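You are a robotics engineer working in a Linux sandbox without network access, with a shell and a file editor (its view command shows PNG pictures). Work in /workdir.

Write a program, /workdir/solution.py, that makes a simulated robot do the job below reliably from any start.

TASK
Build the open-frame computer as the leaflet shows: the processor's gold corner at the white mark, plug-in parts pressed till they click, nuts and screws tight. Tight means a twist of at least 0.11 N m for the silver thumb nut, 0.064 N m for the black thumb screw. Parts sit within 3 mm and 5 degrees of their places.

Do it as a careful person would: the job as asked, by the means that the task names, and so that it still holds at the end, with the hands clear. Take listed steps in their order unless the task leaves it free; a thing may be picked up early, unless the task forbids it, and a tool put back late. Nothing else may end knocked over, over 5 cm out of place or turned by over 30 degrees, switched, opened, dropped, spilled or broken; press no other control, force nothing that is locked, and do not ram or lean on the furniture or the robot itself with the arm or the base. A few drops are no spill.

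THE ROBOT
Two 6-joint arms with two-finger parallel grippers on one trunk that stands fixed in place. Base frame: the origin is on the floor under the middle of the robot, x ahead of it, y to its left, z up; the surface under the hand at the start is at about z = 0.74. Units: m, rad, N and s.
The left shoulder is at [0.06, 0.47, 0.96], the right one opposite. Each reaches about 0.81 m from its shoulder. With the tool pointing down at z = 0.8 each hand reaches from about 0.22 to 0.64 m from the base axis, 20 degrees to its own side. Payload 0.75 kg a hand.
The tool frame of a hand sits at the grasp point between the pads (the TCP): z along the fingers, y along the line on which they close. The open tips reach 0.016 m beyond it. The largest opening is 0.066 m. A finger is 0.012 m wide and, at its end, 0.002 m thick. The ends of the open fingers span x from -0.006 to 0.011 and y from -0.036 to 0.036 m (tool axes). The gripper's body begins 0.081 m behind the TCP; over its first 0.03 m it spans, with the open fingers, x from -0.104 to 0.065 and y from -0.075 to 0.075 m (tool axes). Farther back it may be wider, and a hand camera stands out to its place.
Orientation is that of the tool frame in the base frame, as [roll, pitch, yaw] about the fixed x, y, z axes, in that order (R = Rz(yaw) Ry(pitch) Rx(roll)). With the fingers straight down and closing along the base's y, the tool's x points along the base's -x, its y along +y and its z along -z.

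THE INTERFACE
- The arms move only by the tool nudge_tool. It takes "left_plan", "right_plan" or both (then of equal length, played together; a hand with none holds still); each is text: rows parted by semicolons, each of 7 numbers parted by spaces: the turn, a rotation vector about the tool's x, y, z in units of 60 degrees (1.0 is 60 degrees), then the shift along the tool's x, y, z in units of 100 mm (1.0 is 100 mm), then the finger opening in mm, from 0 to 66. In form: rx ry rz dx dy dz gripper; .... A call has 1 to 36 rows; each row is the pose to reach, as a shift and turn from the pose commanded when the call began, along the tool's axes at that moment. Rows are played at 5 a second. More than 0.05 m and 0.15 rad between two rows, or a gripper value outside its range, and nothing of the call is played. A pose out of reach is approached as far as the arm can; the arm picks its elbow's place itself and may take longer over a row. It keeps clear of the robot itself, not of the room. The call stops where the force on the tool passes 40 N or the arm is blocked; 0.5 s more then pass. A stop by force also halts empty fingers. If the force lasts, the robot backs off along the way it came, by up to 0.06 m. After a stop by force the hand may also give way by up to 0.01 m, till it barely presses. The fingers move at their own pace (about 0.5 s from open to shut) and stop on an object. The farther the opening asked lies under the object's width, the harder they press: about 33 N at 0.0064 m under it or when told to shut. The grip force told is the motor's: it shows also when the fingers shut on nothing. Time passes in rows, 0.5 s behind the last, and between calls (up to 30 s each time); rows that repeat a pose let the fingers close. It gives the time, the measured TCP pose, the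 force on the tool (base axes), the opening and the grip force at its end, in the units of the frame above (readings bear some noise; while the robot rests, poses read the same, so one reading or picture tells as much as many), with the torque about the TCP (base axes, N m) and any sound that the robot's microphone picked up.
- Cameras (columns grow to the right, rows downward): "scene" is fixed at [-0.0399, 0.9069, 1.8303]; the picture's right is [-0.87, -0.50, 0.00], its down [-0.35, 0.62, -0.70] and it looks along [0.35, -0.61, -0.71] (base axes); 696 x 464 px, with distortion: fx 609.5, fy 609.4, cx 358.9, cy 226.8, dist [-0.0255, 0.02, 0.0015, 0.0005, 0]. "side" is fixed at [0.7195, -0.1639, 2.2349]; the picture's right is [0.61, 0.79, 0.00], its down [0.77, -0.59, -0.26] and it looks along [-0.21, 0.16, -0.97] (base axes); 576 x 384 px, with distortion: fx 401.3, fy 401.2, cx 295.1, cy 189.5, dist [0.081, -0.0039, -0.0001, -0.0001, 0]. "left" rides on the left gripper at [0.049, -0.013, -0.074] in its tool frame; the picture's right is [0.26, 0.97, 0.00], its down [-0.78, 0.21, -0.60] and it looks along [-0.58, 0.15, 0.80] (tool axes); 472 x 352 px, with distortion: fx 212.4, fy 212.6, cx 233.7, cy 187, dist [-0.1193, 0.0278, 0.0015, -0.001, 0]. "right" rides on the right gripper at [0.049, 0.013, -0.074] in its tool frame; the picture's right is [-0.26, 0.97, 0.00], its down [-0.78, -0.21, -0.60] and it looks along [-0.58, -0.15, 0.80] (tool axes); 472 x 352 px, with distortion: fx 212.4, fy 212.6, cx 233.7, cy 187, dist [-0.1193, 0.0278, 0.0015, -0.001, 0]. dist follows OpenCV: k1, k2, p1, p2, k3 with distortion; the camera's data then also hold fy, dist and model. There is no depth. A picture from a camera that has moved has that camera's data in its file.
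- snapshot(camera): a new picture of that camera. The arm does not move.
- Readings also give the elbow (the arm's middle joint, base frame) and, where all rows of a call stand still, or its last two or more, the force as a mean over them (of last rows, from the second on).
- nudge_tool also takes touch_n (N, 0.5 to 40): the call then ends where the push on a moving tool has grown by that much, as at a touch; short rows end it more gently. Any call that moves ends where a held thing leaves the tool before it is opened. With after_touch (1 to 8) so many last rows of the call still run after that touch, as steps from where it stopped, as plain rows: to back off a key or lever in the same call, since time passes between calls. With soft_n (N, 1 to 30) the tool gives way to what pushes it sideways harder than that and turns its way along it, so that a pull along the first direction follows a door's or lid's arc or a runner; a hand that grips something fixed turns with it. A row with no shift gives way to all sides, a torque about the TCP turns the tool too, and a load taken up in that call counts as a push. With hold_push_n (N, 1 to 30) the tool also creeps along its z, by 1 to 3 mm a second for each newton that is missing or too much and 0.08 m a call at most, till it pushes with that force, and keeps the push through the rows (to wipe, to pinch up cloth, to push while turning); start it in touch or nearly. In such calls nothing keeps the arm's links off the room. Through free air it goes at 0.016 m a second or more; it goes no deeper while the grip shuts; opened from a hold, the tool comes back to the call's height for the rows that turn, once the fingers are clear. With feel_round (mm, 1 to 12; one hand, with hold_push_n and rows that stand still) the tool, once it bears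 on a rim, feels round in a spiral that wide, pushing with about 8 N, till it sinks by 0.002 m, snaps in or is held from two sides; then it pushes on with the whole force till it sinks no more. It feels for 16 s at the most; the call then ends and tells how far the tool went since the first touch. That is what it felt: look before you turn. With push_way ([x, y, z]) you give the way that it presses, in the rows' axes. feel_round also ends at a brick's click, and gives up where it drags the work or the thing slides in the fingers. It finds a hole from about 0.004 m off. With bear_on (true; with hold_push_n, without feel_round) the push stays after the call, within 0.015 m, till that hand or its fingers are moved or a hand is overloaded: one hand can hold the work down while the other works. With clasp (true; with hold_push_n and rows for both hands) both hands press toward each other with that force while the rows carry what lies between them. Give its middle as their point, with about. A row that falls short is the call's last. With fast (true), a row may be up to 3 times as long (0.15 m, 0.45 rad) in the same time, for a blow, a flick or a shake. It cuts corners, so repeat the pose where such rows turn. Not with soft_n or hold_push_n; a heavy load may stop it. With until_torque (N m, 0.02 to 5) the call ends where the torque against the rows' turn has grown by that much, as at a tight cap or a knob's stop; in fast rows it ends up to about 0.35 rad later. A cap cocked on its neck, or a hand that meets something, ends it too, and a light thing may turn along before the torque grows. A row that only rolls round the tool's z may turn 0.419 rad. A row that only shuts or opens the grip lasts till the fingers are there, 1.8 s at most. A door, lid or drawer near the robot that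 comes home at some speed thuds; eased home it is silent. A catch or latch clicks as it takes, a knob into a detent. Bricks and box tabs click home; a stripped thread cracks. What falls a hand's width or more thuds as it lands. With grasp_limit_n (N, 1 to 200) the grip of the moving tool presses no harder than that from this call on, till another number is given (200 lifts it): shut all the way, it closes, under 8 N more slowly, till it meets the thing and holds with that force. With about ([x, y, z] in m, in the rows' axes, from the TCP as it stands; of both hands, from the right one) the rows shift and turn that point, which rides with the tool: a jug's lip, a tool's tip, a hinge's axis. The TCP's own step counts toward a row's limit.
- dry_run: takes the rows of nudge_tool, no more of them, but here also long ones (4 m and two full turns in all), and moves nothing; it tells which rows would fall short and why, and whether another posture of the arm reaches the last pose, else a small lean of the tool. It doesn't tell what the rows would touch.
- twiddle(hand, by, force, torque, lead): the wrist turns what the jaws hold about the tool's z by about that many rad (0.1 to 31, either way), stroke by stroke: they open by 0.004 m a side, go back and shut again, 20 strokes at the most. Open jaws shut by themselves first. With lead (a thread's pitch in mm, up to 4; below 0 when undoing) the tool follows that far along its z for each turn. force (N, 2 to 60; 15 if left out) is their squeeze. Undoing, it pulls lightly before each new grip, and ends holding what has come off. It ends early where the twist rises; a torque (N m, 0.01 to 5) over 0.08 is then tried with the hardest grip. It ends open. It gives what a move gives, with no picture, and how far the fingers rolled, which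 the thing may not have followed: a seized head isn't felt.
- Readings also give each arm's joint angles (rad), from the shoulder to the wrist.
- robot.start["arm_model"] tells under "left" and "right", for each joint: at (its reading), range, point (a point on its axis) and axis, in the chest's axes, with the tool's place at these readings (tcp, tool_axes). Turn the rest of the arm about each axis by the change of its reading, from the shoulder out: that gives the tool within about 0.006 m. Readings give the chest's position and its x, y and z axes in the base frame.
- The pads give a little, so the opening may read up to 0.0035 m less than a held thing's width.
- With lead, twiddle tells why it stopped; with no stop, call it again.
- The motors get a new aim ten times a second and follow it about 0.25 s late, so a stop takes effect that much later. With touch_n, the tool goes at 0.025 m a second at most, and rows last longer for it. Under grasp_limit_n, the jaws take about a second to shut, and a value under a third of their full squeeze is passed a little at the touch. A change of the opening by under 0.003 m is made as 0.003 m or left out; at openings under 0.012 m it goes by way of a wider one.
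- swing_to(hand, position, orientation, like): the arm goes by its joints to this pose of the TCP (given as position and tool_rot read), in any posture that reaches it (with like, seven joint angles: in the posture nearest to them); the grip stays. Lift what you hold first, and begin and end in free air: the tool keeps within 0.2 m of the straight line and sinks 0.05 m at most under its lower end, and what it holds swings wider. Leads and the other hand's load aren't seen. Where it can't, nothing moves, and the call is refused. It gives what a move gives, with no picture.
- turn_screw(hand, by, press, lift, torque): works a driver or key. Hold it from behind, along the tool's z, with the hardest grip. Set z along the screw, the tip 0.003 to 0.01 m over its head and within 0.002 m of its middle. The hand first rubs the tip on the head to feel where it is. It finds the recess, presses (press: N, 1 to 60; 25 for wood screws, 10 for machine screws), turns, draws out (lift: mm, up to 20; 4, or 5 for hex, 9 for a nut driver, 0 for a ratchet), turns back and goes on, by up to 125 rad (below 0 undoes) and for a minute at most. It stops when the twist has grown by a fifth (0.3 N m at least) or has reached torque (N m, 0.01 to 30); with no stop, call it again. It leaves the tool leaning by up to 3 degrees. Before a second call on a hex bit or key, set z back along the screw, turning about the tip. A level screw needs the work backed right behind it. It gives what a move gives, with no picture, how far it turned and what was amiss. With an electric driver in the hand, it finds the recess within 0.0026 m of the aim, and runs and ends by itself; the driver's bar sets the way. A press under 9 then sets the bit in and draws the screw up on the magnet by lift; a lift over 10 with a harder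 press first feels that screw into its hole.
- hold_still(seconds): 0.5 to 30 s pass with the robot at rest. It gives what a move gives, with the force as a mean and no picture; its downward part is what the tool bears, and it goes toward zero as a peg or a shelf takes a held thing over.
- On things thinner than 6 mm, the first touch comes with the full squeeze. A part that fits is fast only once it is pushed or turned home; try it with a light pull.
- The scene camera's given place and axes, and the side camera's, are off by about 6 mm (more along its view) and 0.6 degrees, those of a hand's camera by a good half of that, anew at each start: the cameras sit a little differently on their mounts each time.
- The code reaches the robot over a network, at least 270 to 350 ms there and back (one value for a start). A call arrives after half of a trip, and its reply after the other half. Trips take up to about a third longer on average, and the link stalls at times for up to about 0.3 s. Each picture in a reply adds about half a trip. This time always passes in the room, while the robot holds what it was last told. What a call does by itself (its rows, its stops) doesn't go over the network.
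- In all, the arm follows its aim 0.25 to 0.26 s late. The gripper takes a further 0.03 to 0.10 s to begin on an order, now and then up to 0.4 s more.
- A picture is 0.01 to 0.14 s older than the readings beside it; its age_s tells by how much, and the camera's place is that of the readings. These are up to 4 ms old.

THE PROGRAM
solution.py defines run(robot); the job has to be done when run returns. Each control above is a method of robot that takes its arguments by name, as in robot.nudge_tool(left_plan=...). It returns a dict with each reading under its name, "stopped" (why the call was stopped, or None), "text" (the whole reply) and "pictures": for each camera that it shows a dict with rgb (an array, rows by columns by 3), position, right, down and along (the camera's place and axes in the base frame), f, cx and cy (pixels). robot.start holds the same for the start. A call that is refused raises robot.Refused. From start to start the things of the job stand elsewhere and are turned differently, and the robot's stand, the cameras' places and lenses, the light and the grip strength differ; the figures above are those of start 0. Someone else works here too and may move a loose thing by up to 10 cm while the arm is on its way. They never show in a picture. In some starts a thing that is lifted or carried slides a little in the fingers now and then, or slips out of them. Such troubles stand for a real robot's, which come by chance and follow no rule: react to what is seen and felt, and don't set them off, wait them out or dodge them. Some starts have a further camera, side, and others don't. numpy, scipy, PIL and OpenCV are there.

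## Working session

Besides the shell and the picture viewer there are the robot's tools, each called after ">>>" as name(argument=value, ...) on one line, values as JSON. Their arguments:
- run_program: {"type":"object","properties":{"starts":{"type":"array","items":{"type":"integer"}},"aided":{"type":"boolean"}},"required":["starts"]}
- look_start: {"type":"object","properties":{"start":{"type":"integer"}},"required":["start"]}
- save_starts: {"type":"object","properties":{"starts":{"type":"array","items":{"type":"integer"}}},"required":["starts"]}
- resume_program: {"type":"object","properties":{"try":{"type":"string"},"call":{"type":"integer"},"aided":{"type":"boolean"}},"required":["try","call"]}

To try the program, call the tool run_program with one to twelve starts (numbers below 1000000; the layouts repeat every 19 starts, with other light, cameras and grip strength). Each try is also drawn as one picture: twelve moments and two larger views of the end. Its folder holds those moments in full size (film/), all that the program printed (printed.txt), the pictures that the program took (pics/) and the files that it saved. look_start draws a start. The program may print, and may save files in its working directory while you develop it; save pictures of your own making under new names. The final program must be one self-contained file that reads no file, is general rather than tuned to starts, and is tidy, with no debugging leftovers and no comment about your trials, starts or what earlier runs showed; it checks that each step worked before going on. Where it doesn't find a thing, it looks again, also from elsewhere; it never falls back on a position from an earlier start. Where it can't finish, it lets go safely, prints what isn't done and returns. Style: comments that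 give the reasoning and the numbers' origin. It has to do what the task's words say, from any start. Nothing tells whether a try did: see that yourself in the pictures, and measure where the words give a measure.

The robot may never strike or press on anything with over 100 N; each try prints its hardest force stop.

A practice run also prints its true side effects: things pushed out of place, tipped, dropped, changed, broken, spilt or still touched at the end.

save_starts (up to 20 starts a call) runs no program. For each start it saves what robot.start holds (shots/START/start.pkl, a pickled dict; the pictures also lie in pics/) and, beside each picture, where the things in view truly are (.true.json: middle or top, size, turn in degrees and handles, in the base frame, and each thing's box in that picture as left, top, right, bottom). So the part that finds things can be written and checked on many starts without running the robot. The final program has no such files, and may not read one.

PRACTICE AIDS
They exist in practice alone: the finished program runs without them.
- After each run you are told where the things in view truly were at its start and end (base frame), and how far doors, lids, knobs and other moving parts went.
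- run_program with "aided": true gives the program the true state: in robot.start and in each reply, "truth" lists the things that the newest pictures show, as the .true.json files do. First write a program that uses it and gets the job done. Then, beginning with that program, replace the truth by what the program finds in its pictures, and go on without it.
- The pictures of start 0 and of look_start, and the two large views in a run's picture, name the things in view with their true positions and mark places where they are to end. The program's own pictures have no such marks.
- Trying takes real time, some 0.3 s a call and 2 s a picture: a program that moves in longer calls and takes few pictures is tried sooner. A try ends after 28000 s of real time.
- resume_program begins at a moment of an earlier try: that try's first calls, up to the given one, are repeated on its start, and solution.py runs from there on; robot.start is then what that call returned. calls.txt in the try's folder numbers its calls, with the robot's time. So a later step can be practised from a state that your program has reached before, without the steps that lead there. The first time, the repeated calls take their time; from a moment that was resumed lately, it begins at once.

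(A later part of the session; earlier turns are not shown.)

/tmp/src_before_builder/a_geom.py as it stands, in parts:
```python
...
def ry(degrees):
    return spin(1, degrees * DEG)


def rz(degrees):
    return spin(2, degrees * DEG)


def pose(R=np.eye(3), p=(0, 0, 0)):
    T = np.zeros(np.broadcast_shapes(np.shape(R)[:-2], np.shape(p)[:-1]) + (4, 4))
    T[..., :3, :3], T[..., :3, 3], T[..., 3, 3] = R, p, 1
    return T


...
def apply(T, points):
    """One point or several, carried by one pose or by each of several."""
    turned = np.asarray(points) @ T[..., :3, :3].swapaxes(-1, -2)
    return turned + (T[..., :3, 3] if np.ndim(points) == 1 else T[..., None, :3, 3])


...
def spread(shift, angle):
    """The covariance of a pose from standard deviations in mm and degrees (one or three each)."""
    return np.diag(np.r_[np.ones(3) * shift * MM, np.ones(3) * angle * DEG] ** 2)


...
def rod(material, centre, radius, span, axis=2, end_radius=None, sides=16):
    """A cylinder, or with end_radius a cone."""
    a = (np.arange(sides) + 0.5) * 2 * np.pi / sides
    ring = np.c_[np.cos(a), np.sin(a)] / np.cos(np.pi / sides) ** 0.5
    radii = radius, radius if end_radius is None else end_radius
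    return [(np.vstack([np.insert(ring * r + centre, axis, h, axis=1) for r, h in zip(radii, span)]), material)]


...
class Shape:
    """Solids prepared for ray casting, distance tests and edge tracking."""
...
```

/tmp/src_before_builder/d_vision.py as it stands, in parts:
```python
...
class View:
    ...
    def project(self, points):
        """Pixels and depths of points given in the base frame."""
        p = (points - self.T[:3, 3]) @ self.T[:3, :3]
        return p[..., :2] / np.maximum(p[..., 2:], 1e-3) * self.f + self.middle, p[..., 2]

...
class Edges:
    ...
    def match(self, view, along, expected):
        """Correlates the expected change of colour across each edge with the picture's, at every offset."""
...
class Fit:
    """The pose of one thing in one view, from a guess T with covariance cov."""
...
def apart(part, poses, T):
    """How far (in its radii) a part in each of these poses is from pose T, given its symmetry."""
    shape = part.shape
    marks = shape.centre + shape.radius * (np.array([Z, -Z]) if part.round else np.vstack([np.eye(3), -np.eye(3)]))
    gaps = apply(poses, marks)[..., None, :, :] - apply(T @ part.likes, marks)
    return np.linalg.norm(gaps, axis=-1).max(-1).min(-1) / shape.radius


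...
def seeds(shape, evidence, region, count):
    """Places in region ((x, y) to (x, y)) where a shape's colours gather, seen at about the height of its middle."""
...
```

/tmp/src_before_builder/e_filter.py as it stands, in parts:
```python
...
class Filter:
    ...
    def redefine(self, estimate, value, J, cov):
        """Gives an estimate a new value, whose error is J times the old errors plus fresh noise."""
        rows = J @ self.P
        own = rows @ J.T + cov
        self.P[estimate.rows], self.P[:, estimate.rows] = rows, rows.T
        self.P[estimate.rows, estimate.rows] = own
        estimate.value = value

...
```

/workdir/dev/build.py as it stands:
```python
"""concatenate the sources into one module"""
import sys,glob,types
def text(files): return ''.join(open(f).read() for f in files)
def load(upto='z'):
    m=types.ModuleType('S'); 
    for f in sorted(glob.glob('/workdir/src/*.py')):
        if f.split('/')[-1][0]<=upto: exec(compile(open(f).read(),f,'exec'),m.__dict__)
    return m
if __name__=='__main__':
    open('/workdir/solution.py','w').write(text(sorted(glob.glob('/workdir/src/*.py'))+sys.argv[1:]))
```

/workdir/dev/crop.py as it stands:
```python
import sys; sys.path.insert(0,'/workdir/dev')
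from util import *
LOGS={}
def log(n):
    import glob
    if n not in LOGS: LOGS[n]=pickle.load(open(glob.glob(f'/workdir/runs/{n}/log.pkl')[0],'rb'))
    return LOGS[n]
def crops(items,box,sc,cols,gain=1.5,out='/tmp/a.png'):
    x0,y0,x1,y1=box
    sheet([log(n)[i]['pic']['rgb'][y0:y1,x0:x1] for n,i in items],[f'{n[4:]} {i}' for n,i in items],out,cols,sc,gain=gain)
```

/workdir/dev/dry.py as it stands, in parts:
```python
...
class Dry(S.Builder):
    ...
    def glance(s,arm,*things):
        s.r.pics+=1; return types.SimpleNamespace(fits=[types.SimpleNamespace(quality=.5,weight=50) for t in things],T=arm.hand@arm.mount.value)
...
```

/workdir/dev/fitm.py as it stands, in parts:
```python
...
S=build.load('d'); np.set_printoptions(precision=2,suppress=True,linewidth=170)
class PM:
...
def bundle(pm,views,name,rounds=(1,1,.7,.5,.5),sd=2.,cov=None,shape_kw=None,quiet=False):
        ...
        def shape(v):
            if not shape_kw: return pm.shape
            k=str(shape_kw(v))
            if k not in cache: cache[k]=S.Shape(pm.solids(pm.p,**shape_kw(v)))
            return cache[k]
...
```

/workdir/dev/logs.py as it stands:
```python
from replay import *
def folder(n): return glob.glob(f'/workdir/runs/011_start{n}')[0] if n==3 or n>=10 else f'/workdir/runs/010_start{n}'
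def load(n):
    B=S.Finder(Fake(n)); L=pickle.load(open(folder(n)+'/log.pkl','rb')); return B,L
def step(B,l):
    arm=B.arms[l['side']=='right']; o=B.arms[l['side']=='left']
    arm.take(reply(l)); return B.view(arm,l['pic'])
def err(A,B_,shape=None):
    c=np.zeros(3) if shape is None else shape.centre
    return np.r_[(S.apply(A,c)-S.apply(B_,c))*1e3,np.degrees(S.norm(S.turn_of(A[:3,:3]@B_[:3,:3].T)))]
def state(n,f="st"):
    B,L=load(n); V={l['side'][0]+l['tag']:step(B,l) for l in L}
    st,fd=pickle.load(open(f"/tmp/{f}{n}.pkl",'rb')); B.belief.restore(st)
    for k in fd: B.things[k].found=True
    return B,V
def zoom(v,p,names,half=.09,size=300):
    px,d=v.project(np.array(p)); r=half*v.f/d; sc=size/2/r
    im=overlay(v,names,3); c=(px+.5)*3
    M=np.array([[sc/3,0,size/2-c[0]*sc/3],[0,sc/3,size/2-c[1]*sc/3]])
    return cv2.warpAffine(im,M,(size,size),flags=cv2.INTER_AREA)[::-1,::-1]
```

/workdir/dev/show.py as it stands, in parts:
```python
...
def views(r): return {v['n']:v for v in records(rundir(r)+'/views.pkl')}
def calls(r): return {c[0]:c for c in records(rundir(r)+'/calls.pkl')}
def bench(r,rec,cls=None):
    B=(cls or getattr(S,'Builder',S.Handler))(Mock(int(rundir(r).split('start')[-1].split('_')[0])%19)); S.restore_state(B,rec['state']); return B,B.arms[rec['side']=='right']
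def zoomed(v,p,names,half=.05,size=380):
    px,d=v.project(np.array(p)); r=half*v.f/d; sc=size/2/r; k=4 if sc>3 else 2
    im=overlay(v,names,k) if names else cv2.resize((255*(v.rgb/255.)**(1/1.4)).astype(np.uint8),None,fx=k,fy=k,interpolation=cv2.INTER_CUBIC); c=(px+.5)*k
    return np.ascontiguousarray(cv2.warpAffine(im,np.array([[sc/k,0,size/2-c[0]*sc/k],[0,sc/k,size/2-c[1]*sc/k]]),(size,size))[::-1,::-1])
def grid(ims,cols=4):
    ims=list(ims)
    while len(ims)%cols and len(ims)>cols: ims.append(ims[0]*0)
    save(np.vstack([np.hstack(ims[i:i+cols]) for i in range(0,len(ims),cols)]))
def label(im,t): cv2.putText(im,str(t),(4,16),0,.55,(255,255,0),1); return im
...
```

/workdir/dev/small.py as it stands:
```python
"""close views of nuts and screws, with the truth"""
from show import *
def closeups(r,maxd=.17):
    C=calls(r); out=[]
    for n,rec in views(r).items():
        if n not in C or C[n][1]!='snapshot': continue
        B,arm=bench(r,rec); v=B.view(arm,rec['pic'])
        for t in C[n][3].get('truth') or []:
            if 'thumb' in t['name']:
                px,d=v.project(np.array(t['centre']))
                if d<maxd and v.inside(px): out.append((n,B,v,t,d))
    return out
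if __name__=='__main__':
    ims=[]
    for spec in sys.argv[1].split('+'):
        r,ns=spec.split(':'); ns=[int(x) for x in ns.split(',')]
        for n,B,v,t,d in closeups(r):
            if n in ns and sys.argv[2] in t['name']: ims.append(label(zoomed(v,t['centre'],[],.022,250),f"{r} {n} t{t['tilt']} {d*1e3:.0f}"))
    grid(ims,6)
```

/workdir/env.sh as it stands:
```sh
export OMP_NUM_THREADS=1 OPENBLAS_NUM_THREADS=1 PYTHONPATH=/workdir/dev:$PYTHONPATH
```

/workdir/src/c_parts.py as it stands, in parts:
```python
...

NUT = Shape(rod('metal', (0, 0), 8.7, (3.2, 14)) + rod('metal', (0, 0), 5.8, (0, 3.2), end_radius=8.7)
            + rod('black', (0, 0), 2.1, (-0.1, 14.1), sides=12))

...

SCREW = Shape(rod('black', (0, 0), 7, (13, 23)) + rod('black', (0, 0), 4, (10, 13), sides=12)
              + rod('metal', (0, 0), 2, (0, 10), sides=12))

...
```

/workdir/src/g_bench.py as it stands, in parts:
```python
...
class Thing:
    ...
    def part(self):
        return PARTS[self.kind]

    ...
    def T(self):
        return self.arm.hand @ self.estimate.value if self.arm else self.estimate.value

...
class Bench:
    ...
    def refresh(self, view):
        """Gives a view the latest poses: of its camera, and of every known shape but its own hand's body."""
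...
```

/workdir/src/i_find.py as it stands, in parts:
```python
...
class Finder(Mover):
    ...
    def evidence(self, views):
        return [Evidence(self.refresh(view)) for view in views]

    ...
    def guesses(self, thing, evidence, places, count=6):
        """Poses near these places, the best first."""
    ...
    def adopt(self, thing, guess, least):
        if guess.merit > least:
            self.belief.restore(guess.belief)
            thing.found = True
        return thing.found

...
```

View /tmp/b.png

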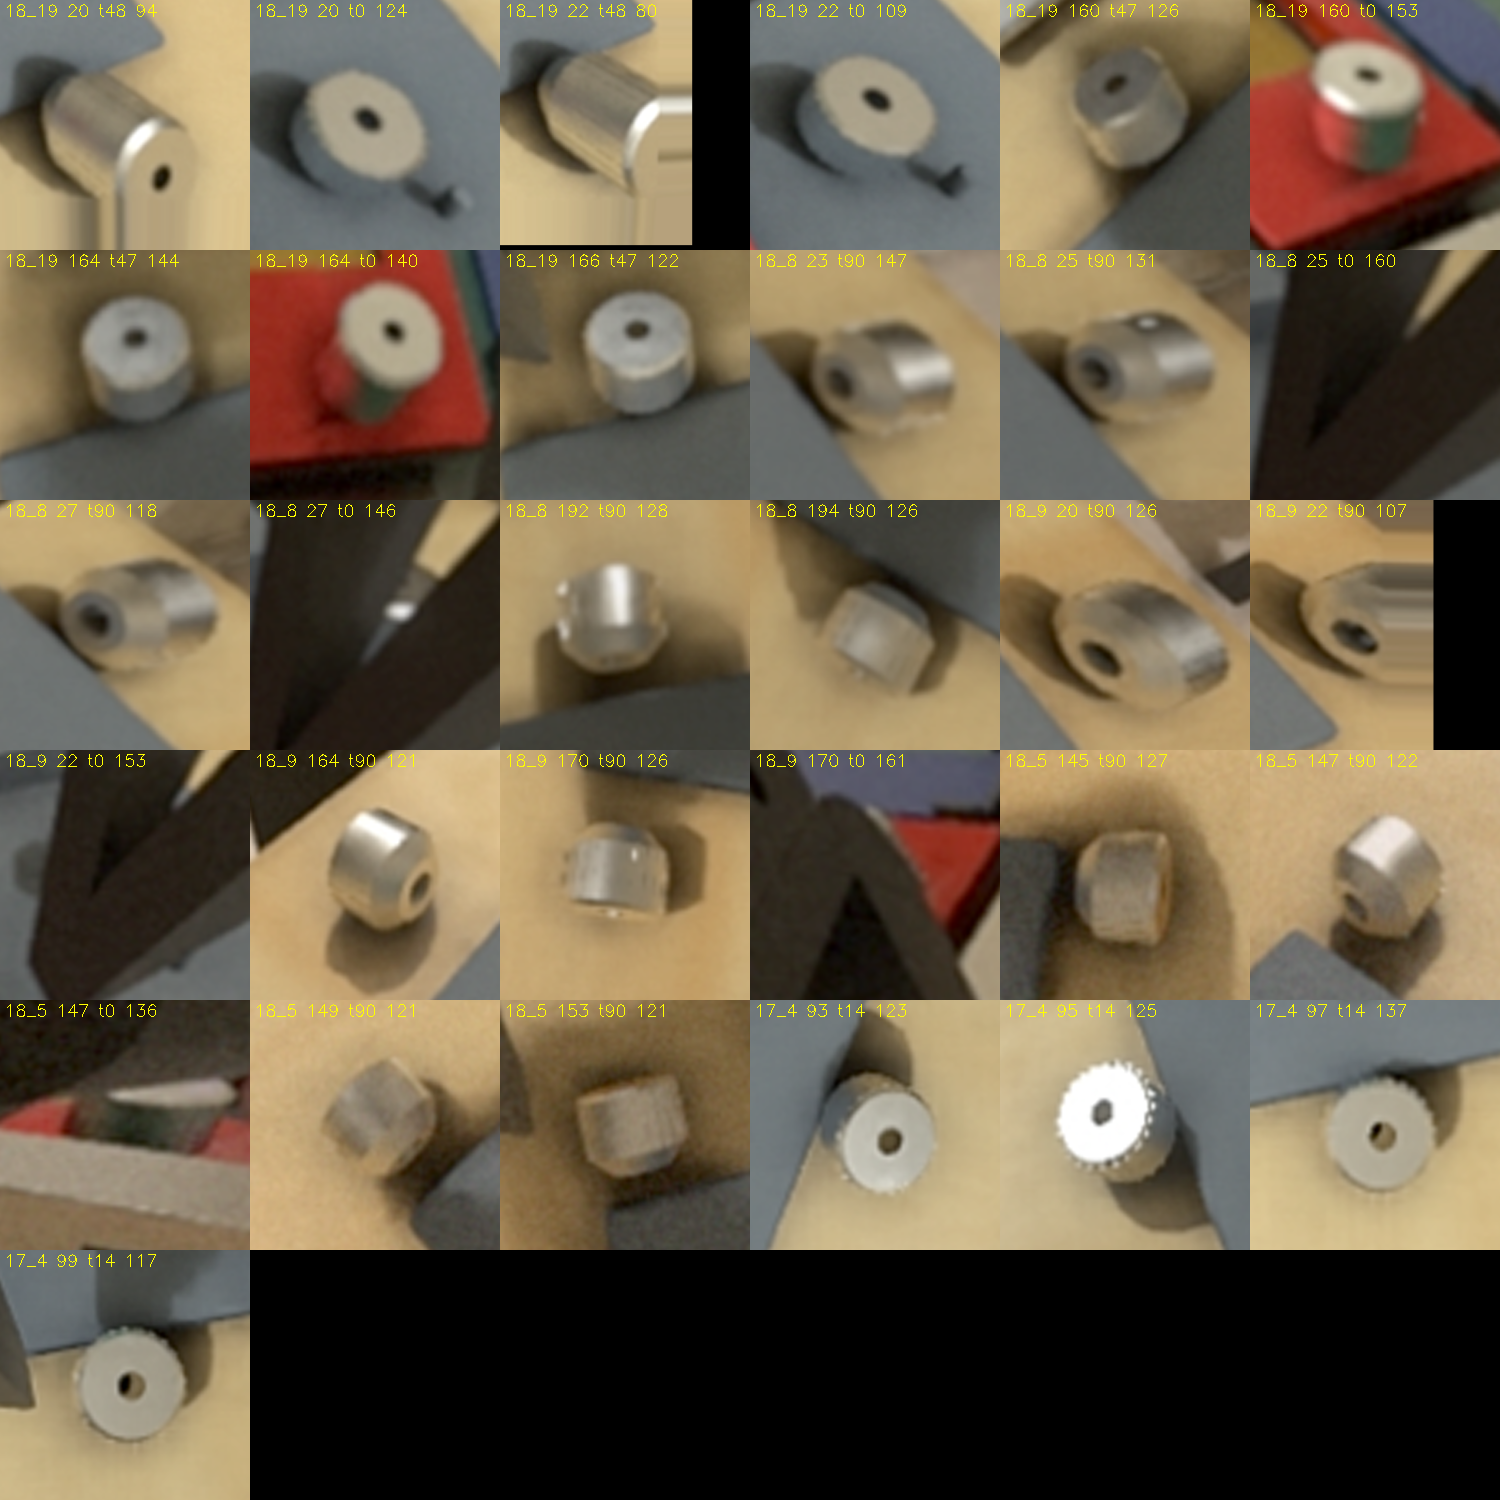

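View /tmp/a.png

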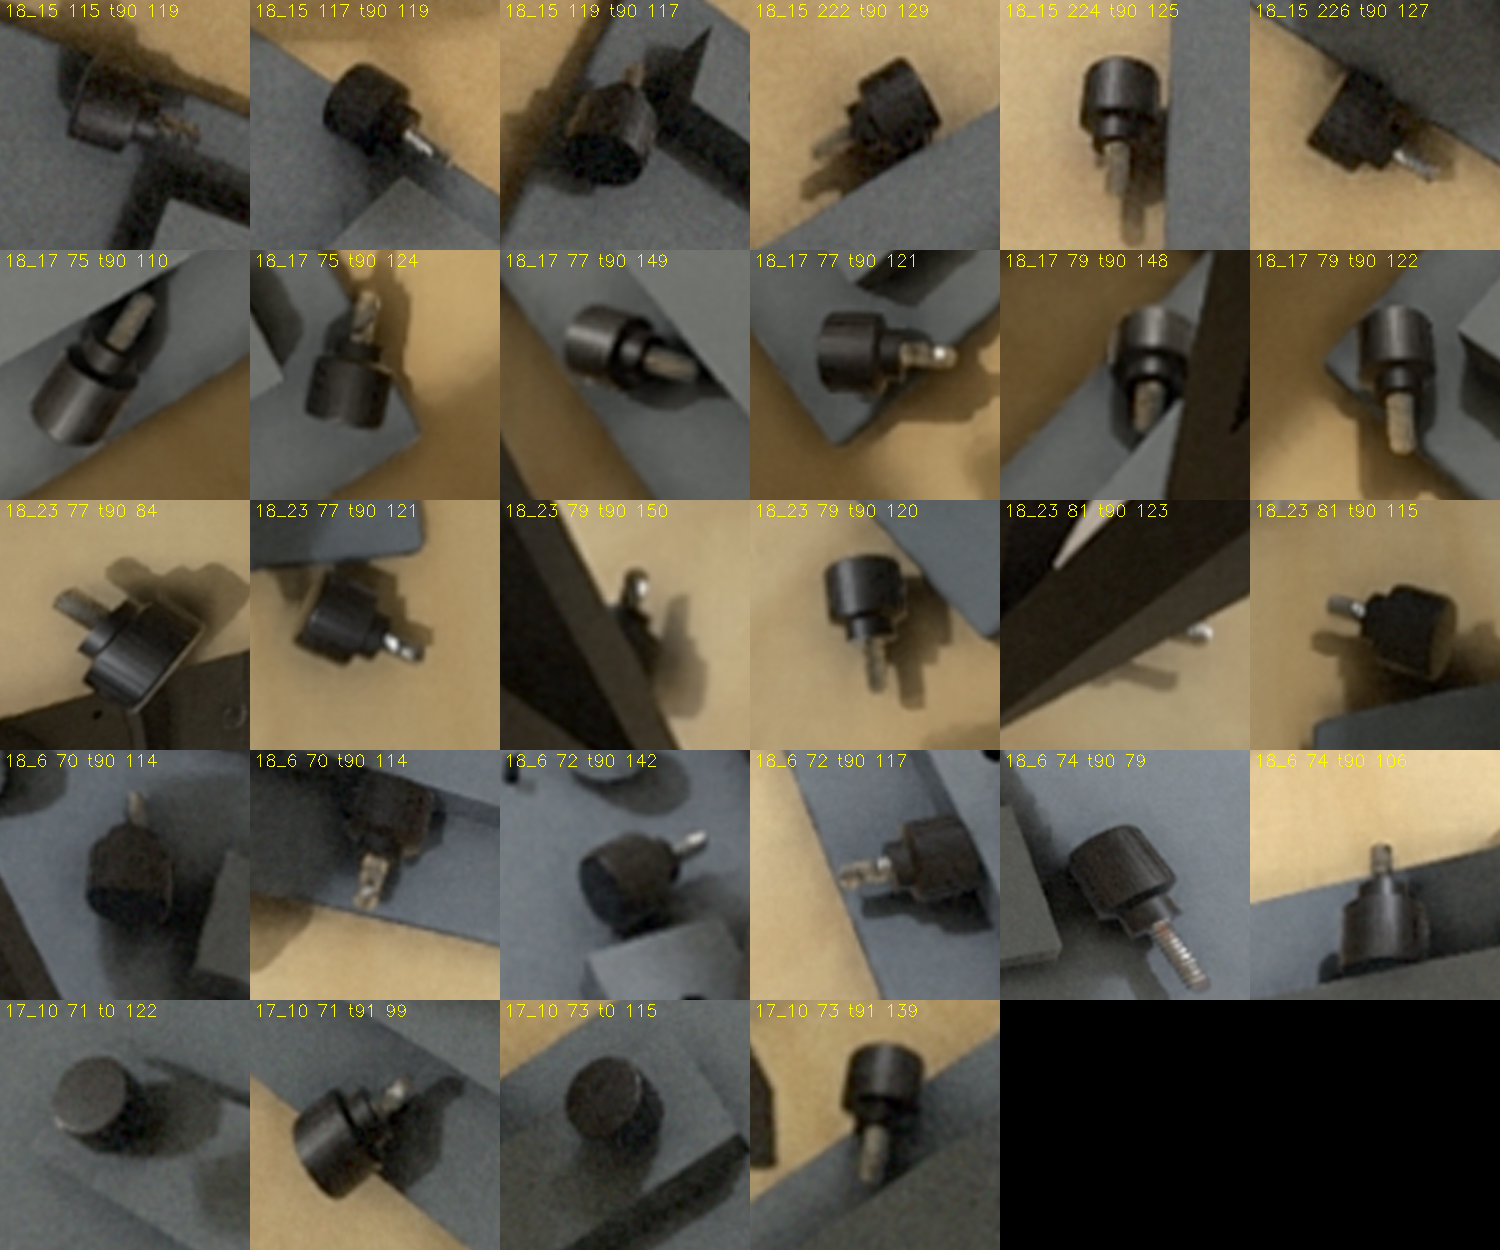

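```bash
cd /workdir; . ./env.sh; cd dev; cat > m/nut.txt <<'E'
rod('metal',(0,0),R,(C,14))+rod('metal',(0,0),~4.8,(~0.0,C),end_radius=R)+rod('black',(0,0),~2.1,(-0.1,14.1),sides=12) # R=~8.7; C=~4.2
E
cat > m/screw.txt <<'E'
rod('black',(0,0),~7.0,(H,23))+rod('black',(0,0),~3.8,(C,H),sides=12)+rod('metal',(0,0),~2.0,(~0.0,C),sides=12) # H=~13.0; C=~10.0
E
cat > t9.py <<'E'
from small import *
import fitm; fitm.S=S
kind=sys.argv[1]; pm=fitm.PM(kind); V=[]
for r in '17_4 17_7 17_10 18_5 18_6 18_8 18_9 18_15 18_17 18_19 18_23'.split():
    for n,B,v,t,d in closeups(r,.14):
        if kind not in t['name'] or t['centre'][2]>.77 or any(a.held for a in B.arms) or abs(t['tilt']-90)>3: continue
        c=np.array(t['centre']); px,_=v.project(c)
        if np.abs(px-v.middle).max()>110: continue
        B.things[kind+' 1'].found=B.things[kind+' 2'].found=False; B.refresh(v)
        import copy; v=copy.copy(v); v.scene=dict(v.scene); F=[]
        for a in (90,-90):
            R=S.rz(t['yaw']+a)@S.ry(90); T=S.pose(R,c-R@pm.shape.centre); v.scene['it']=(pm.shape,T)
            F.append(S.Fit(v,'it',T,S.spread(np.array([2.5,2.5,1]),3)))
        f=max(F,key=lambda f:f.quality)
        if f.quality<.25 or f.weight<12: continue
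        v.scene['it']=(pm.shape,f.T); v.id=(' '*9+r,n); v.qs=[round(x.quality,2) for x in F]; V.append(v)
print(len(V),[v.qs for v in V][:40])
fitm.bundle(pm,V,'it',rounds=(.7,.5,.5,.5),cov=S.spread(np.array([1.5,1.5,.7]),2))
grid([label(zoomed(v,S.apply(v.scene['it'][1],pm.shape.centre),['it'],.02,250),f'{v.id[0][9:]} {v.id[1]} {v.q:.2f}') for v in V[::max(1,len(V)//12)][:12]],6)
E
python3 t9.py nut; cp /tmp/a.png /tmp/b.png; python3 t9.py screw; python3 -c "
import cv2,numpy as np
cv2.imwrite('/tmp/a.png',np.vstack([cv2.imread('/tmp/b.png'),cv2.imread('/tmp/a.png')]))"
```

```text
29 [[np.float64(0.42), np.float64(0.49)], [np.float64(0.35), np.float64(0.37)], [np.float64(0.39), np.float64(0.48)], [np.float64(0.28), np.float64(0.47)], [np.float64(0.25), np.float64(0.37)], [np.float64(0.28), np.float64(0.45)], [np.float64(0.49), np.float64(0.3)], [np.float64(0.49), np.float64(0.38)], [np.float64(0.49), np.float64(0.34)], [np.float64(0.64), np.float64(0.39)], [np.float64(0.55), np.float64(0.35)], [np.float64(0.46), np.float64(0.43)], [np.float64(0.4), np.float64(0.5)], [np.float64(0.45), np.float64(0.55)], [np.float64(0.33), np.float64(0.45)], [np.float64(0.45), np.float64(0.43)], [np.float64(0.26), np.float64(0.27)], [np.float64(0.41), np.float64(0.3)], [np.float64(0.32), np.float64(0.52)], [np.float64(0.45), np.float64(0.48)], [np.float64(0.27), np.float64(0.36)], [np.float64(0.37), np.float64(0.39)], [np.float64(0.39), np.float64(0.43)], [np.float64(0.27), np.float64(0.4)], [np.float64(0.38), np.float64(0.44)], [np.float64(0.38), np.float64(0.45)], [np.float64(0.33), np.float64(0.4)], [np.float64(0.34), np.float64(0.28)], [np.float64(0.38), np.float64(0.45)]]
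s 0.7 q 0.501 dp 0.20 | s 0.5 q 0.493 dp 0.28 | s 0.5 q 0.508 dp 0.15 | s 0.5 q 0.512 dp 0.05 | 
rod('metal',(0,0),R,(C,14))+rod('metal',(0,0),5.3,(0.4,C),end_radius=R)+rod('black',(0,0),2.0,(-0.1,14.1),sides=12) # R=9.0; C=4.1

68 [[np.float64(0.43), np.float64(0.12)], [np.float64(0.4), np.float64(0.24)], [np.float64(0.45), np.float64(0.21)], [np.float64(0.41), np.float64(0.25)], [np.float64(0.38), np.float64(0.26)], [np.float64(0.34), np.float64(0.2)], [np.float64(0.49), np.float64(0.25)], [np.float64(0.27), np.float64(0.13)], [np.float64(0.66), 0.0], [np.float64(0.4), np.float64(0.23)], [np.float64(0.38), np.float64(0.19)], [np.float64(0.41), np.float64(0.25)], [np.float64(0.15), np.float64(0.34)], [np.float64(0.25), np.float64(0.07)], [np.float64(0.31), np.float64(0.14)], [np.float64(0.33), np.float64(0.12)], [np.float64(0.17), np.float64(0.45)], [np.float64(0.3), np.float64(0.13)], [np.float64(0.37), np.float64(0.14)], [np.float64(0.28), np.float64(0.2)], [np.float64(0.31), np.float64(0.1)], [np.float64(0.16), np.float64(0.39)], [np.float64(0.38), np.float64(0.12)], [np.float64(0.2), np.float64(0.39)], [np.float64(0.29), np.float64(0.12)], [np.float64(0.38), np.float64(0.13)], [np.float64(0.15), np.float64(0.51)], [np.float64(0.11), np.float64(0.44)], [np.float64(0.16), np.float64(0.36)], [np.float64(0.15), np.float64(0.37)], [np.float64(0.14), np.float64(0.35)], [np.float64(0.21), np.float64(0.45)], [np.float64(0.27), np.float64(0.31)], [np.float64(0.19), np.float64(0.37)], [np.float64(0.25), np.float64(0.19)], [np.float64(0.14), np.float64(0.35)], [np.float64(0.13), np.float64(0.35)], [np.float64(0.15), np.float64(0.26)], [np.float64(0.15), np.float64(0.3)], [np.float64(0.12), np.float64(0.27)]]
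s 0.7 q 0.442 dp 0.35 | s 0.5 q 0.467 dp 0.18 | s 0.5 q 0.481 dp 0.16 | s 0.5 q 0.495 dp 0.16 | 
rod('black',(0,0),6.7,(H,23))+rod('black',(0,0),4.0,(C,H),sides=12)+rod('metal',(0,0),1.8,(0.8,C),sides=12) # H=13.6; C=9.4
```

View /tmp/a.png

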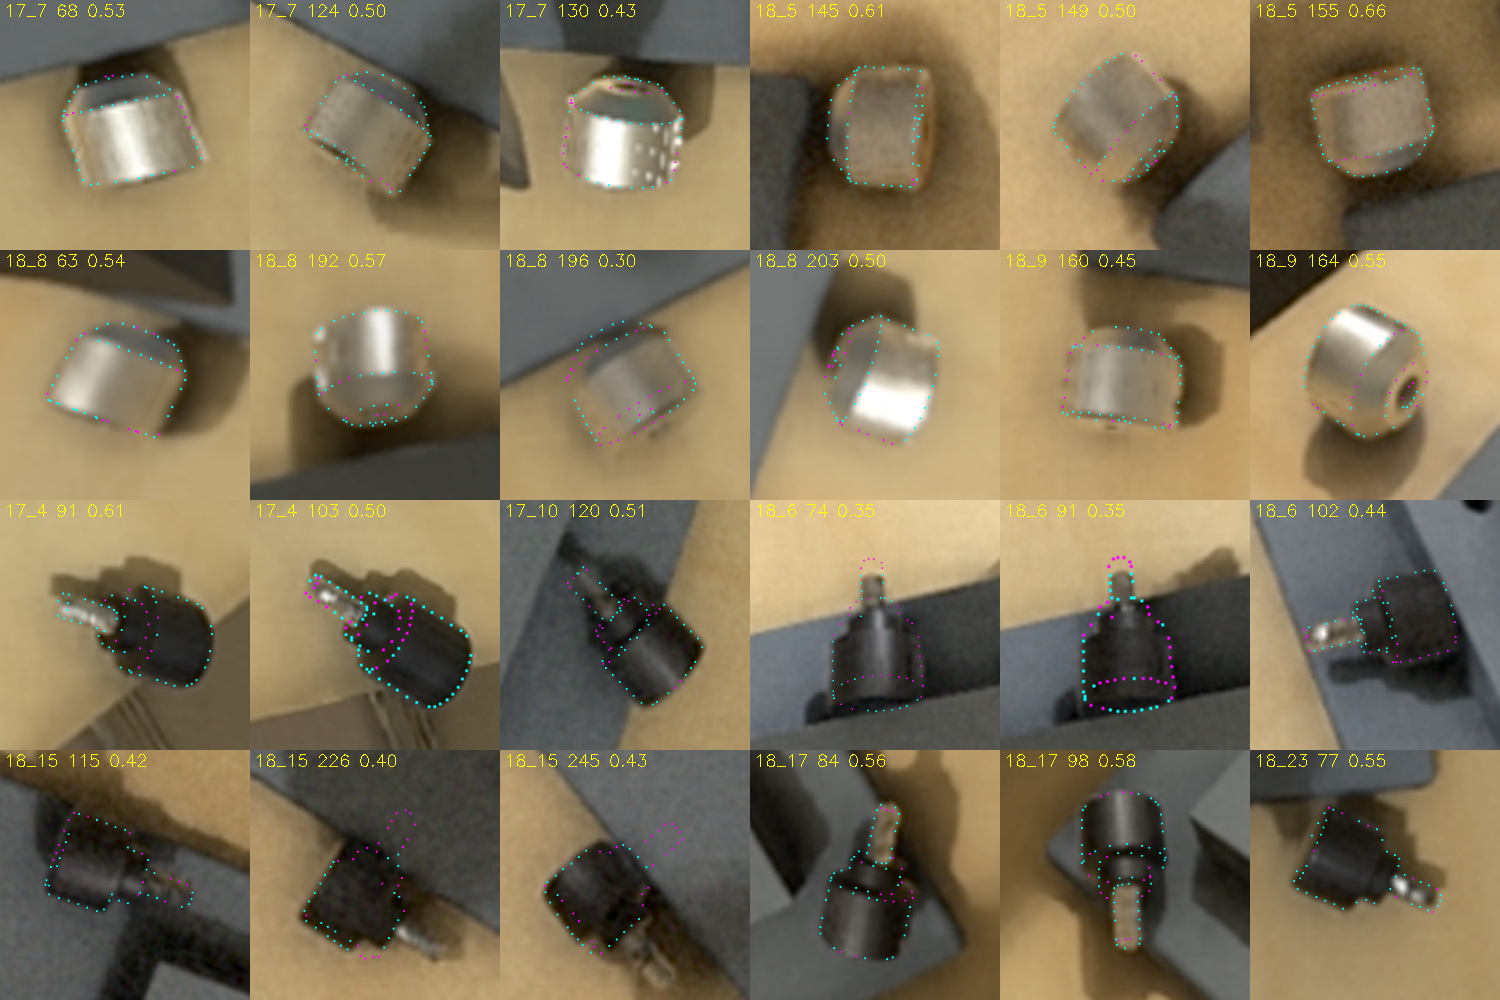

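```bash
cd /workdir; . ./env.sh; cd dev; cat > t9.py <<'E'
from small import *
for r,n in (('18_15',226),('18_15',115),('18_19',160)):
    for t in calls(r)[n][3]['truth']:
        if 'thumb' in t['name']: print(r,n,t)
E
python3 t9.py; cat dry.py mock.py
```

```text
18_15 226 {'name': 'silver thumb nut', 'centre': [0.304, -0.13, 0.747], 'size': [0.018, 0.017, 0.014], 'yaw': 55.0, 'tilt': 0, 'foot_top_z': [0.74, 0.754]}
18_15 226 {'name': 'silver thumb nut', 'centre': [0.343, -0.211, 0.753], 'size': [0.018, 0.017, 0.014], 'yaw': -90.0, 'tilt': 0, 'foot_top_z': [0.746, 0.76]}
18_15 226 {'name': 'black thumb screw', 'centre': [0.304, -0.25, 0.747], 'size': [0.014, 0.014, 0.023], 'yaw': -90.0, 'tilt': 90, 'foot_top_z': [0.74, 0.754]}
18_15 226 {'name': 'black thumb screw', 'centre': [0.499, -0.082, 0.868], 'size': [0.014, 0.014, 0.023], 'yaw': -112.0, 'tilt': 0, 'foot_top_z': [0.856, 0.879]}
18_15 115 {'name': 'silver thumb nut', 'centre': [0.304, -0.13, 0.747], 'size': [0.018, 0.017, 0.014], 'yaw': 55.0, 'tilt': 0, 'foot_top_z': [0.74, 0.754]}
18_15 115 {'name': 'silver thumb nut', 'centre': [0.342, -0.215, 0.753], 'size': [0.018, 0.017, 0.014], 'yaw': -90.0, 'tilt': 0, 'foot_top_z': [0.746, 0.76]}
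18_15 115 {'name': 'black thumb screw', 'centre': [0.304, -0.25, 0.747], 'size': [0.014, 0.014, 0.023], 'yaw': -90.0, 'tilt': 90, 'foot_top_z': [0.74, 0.754]}
18_15 115 {'name': 'black thumb screw', 'centre': [0.368, -0.357, 0.753], 'size': [0.014, 0.014, 0.023], 'yaw': 92.0, 'tilt': 90, 'foot_top_z': [0.745, 0.761]}
18_19 160 {'name': 'silver thumb nut', 'centre': [0.289, -0.178, 0.749], 'size': [0.018, 0.017, 0.014], 'yaw': -22.0, 'tilt': 47, 'foot_top_z': [0.735, 0.762]}
18_19 160 {'name': 'silver thumb nut', 'centre': [0.355, -0.057, 0.777], 'size': [0.018, 0.017, 0.014], 'yaw': 1.0, 'tilt': 0, 'foot_top_z': [0.77, 0.784]}
18_19 160 {'name': 'black thumb screw', 'centre': [0.264, -0.36, 0.753], 'size': [0.014, 0.014, 0.023], 'yaw': 56.0, 'tilt': 90, 'foot_top_z': [0.744, 0.762]}
18_19 160 {'name': 'black thumb screw', 'centre': [0.312, -0.408, 0.753], 'size': [0.014, 0.014, 0.023], 'yaw': 116.0, 'tilt': 90, 'foot_top_z': [0.744, 0.762]}
"""dry.py layouts [steps]: the whole job on an ideal robot without pictures"""
from logs import *
import types, traceback
from mock import Mock
P=pickle.load(open('/workdir/dev/poses.pkl','rb'))
class Ideal(Mock):
    def __init__(s,n): super().__init__(n); s.o['stopped']=None; s.o['text']=''; s.B=None
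    def nudge_tool(s,**kw):
        o=dict(super().nudge_tool(**kw))
        for a in s.B.arms:
            q=a.ik(s.cmd[a.side]); T=a.fk(q+a.sag(q)); o[a.side+'_position']=T[:3,3]; o[a.side+'_tool_rot']=S.Rotation.from_matrix(T[:3,:3]).as_euler('xyz')
            o[a.side+'_width']=max(o[a.side+'_width'], s.B.holding.get(a.side,0)); o[a.side+'_contact_force']=o[a.side+'_wrist_torque']=np.zeros(3)
        return o
    def twiddle(s,**kw):
        o=s.nudge_tool(); o['text']='twist'; return o
class Dry(S.Builder):
    verbose=False
    def __init__(s,n):
        r=Ideal(n); super().__init__(r); r.B=s; s.holding={}; s.floor=S.TABLE; s.clutter=np.zeros(S.MAP.SHAPE,np.float32); s.r=r
        for a in s.arms: r.cmd[a.side]=a.command
        T=truth(n)
        for k,t in s.things.items():
            p=P[n].get(k,T.get(k))
            if p is not None: s.put(t,p,S.spread(1,1))
    def note(s,*w):
        if s.verbose or w[0] in('LEG',): print('  ',round(s.r.o['t']),*[np.round(x,2) if isinstance(x,(float,np.ndarray)) else x for x in w])
    def glance(s,arm,*things):
        s.r.pics+=1; return types.SimpleNamespace(fits=[types.SimpleNamespace(quality=.5,weight=50) for t in things],T=arm.hand@arm.mount.value)
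    def confirm(s,*a): pass
    def pick(s,thing,leg): s.w=leg.grip.width; super().pick(thing,leg)
    def fingers_to(s,arm,opening,rows=2):
        s.holding[arm.side]=s.w-.001 if rows==4 else 0; super().fingers_to(arm,opening,rows)
    def find_swing(s,thing,grip,angles): thing.estimate.value=S.inv(grip)
    def feel_in(s,step,wanted): s.slide(s.things[step.name].arm,wanted(step.inside-1))
    def press(s,arm,hand,point,most,clicks): s.link.clicks+=1
if __name__=='__main__':
    for n in map(int,sys.argv[1].split(',')):
        B=Dry(n); print('== layout',n); B.verbose=len(sys.argv)>3
        for st in S.STEPS:
            if len(sys.argv)>2 and sys.argv[2]!='all' and not any(k in st.name for k in sys.argv[2].split(',')):
                B.put_on(B.things[st.name],B.things[st.base],st.seat,S.spread(1,1)); continue
            t=time.time()
            try: B.install(st)
            except S.Trouble as e:
                print('  TROUBLE',st.name,e)
                for a in B.arms:
                    if a.held: B.detach(a); B.holding[a.side]=0
                B.put_on(B.things[st.name],B.things[st.base],st.seat,S.spread(1,1))
            print('  cpu %.1f'%(time.time()-t),st.name)
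        print('sim',round(B.r.o['t']),'calls',B.r.calls,'pics',B.r.pics)
from replay import *
class Mock:
    Refused=KeyError
    """ideal kinematic robot"""
    def __init__(s,n):
        s.start=pickle.load(open(f'/workdir/shots/{n}/start.pkl','rb')); s.o=dict(s.start); s.rows=0; s.calls=0; s.pics=0
        s.cmd={k:S.pose(S.Rotation.from_euler('xyz',s.o[k+'_tool_rot']).as_matrix(),s.o[k+'_position']) for k in('left','right')}
    def nudge_tool(s,**kw):
        for k in('left','right'):
            if k+'_plan' in kw:
                R=np.array([[float(x) for x in r.split()] for r in kw[k+'_plan'].split(';')]); T=S.pose(S.turn(R[:,:3]*np.pi/3),R[:,3:6]/10)
                A=np.concatenate([[np.eye(4)],T]); D=S.inv(A[:-1])@A[1:]
                a,b=np.linalg.norm(D[:,:3,3],axis=1).max(),np.linalg.norm(S.turn_of(D[:,:3,:3]),axis=1).max()
                assert kw.get('fast') or (a<.05 and b<.15) or (b<.419 and not R[:,[0,1,3,4,5]].any()),(a,b)
                s.cmd[k]=s.cmd[k]@T[-1]; s.o=dict(s.o); s.o[k+'_position']=s.cmd[k][:3,3]; s.o[k+'_tool_rot']=S.Rotation.from_matrix(s.cmd[k][:3,:3]).as_euler('xyz'); s.o[k+'_width']=R[-1,6]/1000
                s.rows+=len(R); s.calls+=1; s.o['t']+=len(R)*.2+.85
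        return s.o
    def snapshot(s,camera): s.pics+=1; return s.start
```

```bash
cd /workdir; . ./env.sh; python3 - <<'E'
import re
p='src/c_parts.py'; s=open(p).read()
s=s.replace("""NUT = Shape(rod('metal', (0, 0), 8.7, (3.2, 14)) + rod('metal', (0, 0), 5.8, (0, 3.2), end_radius=8.7)
            + rod('black', (0, 0), 2.1, (-0.1, 14.1), sides=12))""","""NUT = Shape(rod('metal', (0, 0), 8.9, (4, 14)) + rod('metal', (0, 0), 5.1, (0.1, 4), end_radius=8.9)
            + rod('black', (0, 0), 2, (0, 14.1), sides=12))""")
s=s.replace("""SCREW = Shape(rod('black', (0, 0), 7, (13, 23)) + rod('black', (0, 0), 4, (10, 13), sides=12)
              + rod('metal', (0, 0), 2, (0, 10), sides=12))""","""SCREW = Shape(rod('black', (0, 0), 6.8, (13.4, 23)) + rod('black', (0, 0), 4, (9.4, 13.4), sides=12)
              + rod('metal', (0, 0), 1.9, (0.2, 9.4), sides=12))""")
open(p,'w').write(s)
E
cd dev; cat > triples.py <<'E'
"""close triples of nuts and screws from the aided runs"""
from small import *
import re
def triples(kind):
    out=[]
    for d in sorted(glob.glob('/workdir/runs/018_*')):
        r=os.path.basename(d)[1:].replace('_start','_'); seen=set()
        for l in open(d+'/log.txt'):
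            m=re.match(r'(\d+) \d+ small .*\[([-\d. ]+)\] (\S+) (\S+)$',l.strip())
            if not m: continue
            n=int(m[1]); c=np.array(m[2].split(),float)
            if ('nut' in kind)!=(r in('18_5','18_8','18_9','18_19')): continue
            out.append((r,n,c,float(m[4])))
    extra={'nut':[('17_7',26),('17_7',66),('17_7',126),('17_4',40),('17_4',97),('17_4',103),('17_10',73),('17_10',77),('17_1',71),('17_16',58)],'screw':[('17_4',97),('17_4',103),('17_10',73),('17_10',124),('17_0',39),('17_0',45),('17_7',126)]}
    for r,n in extra[kind]:
        ts=[(d,t) for k,B,v,t,d in closeups(r) if k==n and kind in t['name'] and t['centre'][2]<.77]
        if ts: t=min(ts,key=lambda x:x[0])[1]; out.append((r,n,np.array(t['centre']),t['tilt']))
    return out
def load3(r,n,k=3):
    V=views(r); ns=sorted(m for m in V if m<=n)[-k:]
    B,arm=bench(r,V[ns[-1]]); vs=[]
    for nm in('nut 1','nut 2','screw 1','screw 2'):
        if B.things[nm].found and B.things[nm].T[2,3]<.765: B.things[nm].found=False
    for m in ns:
        B2,a2=bench(r,V[m]); a=B.arms[V[m]['side']=='right']
        for x,y in zip(B.arms,B2.arms): x.q,x.width=y.q,y.width
        B.belief.redefine(a.rest,a2.rest.value*0,a.rest.J*0,S.REST)
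        B.link.robot.snapshot=lambda camera:{'pictures':{camera:V[m]['pic']}}
        vs.append(B.glance(a))
    return B,vs
if __name__=='__main__':
    for kind in('nut','screw'): T=triples(kind); pickle.dump(T,open(f'/workdir/dev/tri_{kind}.pkl','wb')); print(kind,len(T))
E
python3 triples.py; cat > t9.py <<'E'
from triples import *
kind=sys.argv[1]; ims=[]
for r,n,c,tilt in pickle.load(open(f'tri_{kind}.pkl','rb'))[int(sys.argv[2]):int(sys.argv[3])]:
    B,vs=load3(r,n); th=B.things[kind+' 2']; th.found=False; t=time.time()
    ev=B.evidence(vs); t1=time.time(); sd=S.seeds(th.part.shape,ev,(c[:2]-.03,c[:2]+.03),1); G=B.guesses(th,ev,sd)
    g=G[0]; B.adopt(th,g,-9); m=S.apply(g.T,th.part.shape.centre)
    riv=max((x.merit for x in G if S.apart(th.part,x.T,g.T)>.45),default=0)
    print(r,n,'tilt',tilt,'->',round(np.degrees(np.arccos(g.T[2,2]))),'seed',((sd[0]-c[:2])*1e3).round(),'d',((m-c)*1e3).round(),'merit %.2f %.2f'%(g.merit,riv),'t %.1f %.1f'%(t1-t,time.time()-t1))
    ims+=[label(zoomed(B.refresh(v),m,[th.name],.02,165),f'{r} {n}') for v in vs]
grid(ims,9)
E
python3 t9.py nut 0 30
```

```text
nut 22
screw 23
18_19 60 tilt 0.0 -> 84 seed [-2.  0.] d [-2. -1.  4.] merit 0.43 0.39 t 0.3 1.0
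18_19 162 tilt 47.0 -> 4 seed [-2.  2.] d [-2. -0. -2.] merit 0.58 0.52 t 0.4 1.1
18_5 56 tilt 0.0 -> 4 seed [ 0. -4.] d [-1. -1. -0.] merit 0.70 0.48 t 0.4 1.1
18_5 149 tilt 90.0 -> 95 seed [0. 2.] d [-1.  0.  0.] merit 0.46 0.34 t 0.5 1.3
18_8 61 tilt 0.0 -> 3 seed [-2. -2.] d [-1. -1.  0.] merit 0.66 0.44 t 0.4 1.3
18_8 78 tilt 0.0 -> 3 seed [ 0. -6.] d [-0. -0.  1.] merit 0.73 0.47 t 0.4 1.4
18_8 196 tilt 90.0 -> 95 seed [0. 0.] d [ 1. -1.  3.] merit 0.40 0.35 t 0.4 1.2
18_8 205 tilt 90.0 -> 84 seed [-2.  0.] d [-2. -0.  2.] merit 0.44 0.43 t 0.4 1.3
18_9 57 tilt 0.0 -> 2 seed [-2. -2.] d [-0.  1.  1.] merit 0.74 0.47 t 0.4 1.4
18_9 164 tilt 90.0 -> 85 seed [-4.  2.] d [-1. -2.  1.] merit 0.36 0.36 t 0.4 1.2
18_9 174 tilt 90.0 -> 7 seed [-4.  2.] d [-3.  2. -2.] merit 0.39 0.38 t 0.4 1.2
18_9 183 tilt 90.0 -> 4 seed [-2.  2.] d [-3.  1. -2.] merit 0.38 0.35 t 0.4 1.2
17_7 26 tilt 0 -> 89 seed [-10.  -2.] d [-7. -3. -1.] merit 0.39 0.39 t 0.6 1.6
17_7 66 tilt 0 -> 80 seed [-2. -4.] d [-2.  1.  2.] merit 0.41 0.41 t 0.5 1.4
17_7 126 tilt 90 -> 82 seed [-2.  2.] d [-3.  2.  2.] merit 0.41 0.37 t 0.4 1.3
17_4 40 tilt 0 -> 1 seed [-2. -2.] d [-1.  0. -1.] merit 0.62 0.42 t 0.5 1.3
17_4 97 tilt 14 -> 4 seed [-2.  0.] d [-2. -1.  2.] merit 0.55 0.47 t 0.4 1.3
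17_4 103 tilt 14 -> 85 seed [-2.  0.] d [-1. -1.  2.] merit 0.45 0.45 t 0.4 1.3
17_10 73 tilt 0 -> 4 seed [ 0. 12.] d [ 0. 15. -6.] merit 0.34 0.30 t 0.3 0.9
17_10 77 tilt 90 -> 3 seed [-30.  12.] d [-26.   2.   6.] merit 0.23 0.22 t 0.4 1.0
17_1 71 tilt 0 -> 77 seed [0. 2.] d [-0.  4.  0.] merit 0.35 0.34 t 0.4 1.0
17_16 58 tilt 0 -> 100 seed [-4.  0.] d [-5. -1. -3.] merit 0.41 0.37 t 0.4 0.9
```

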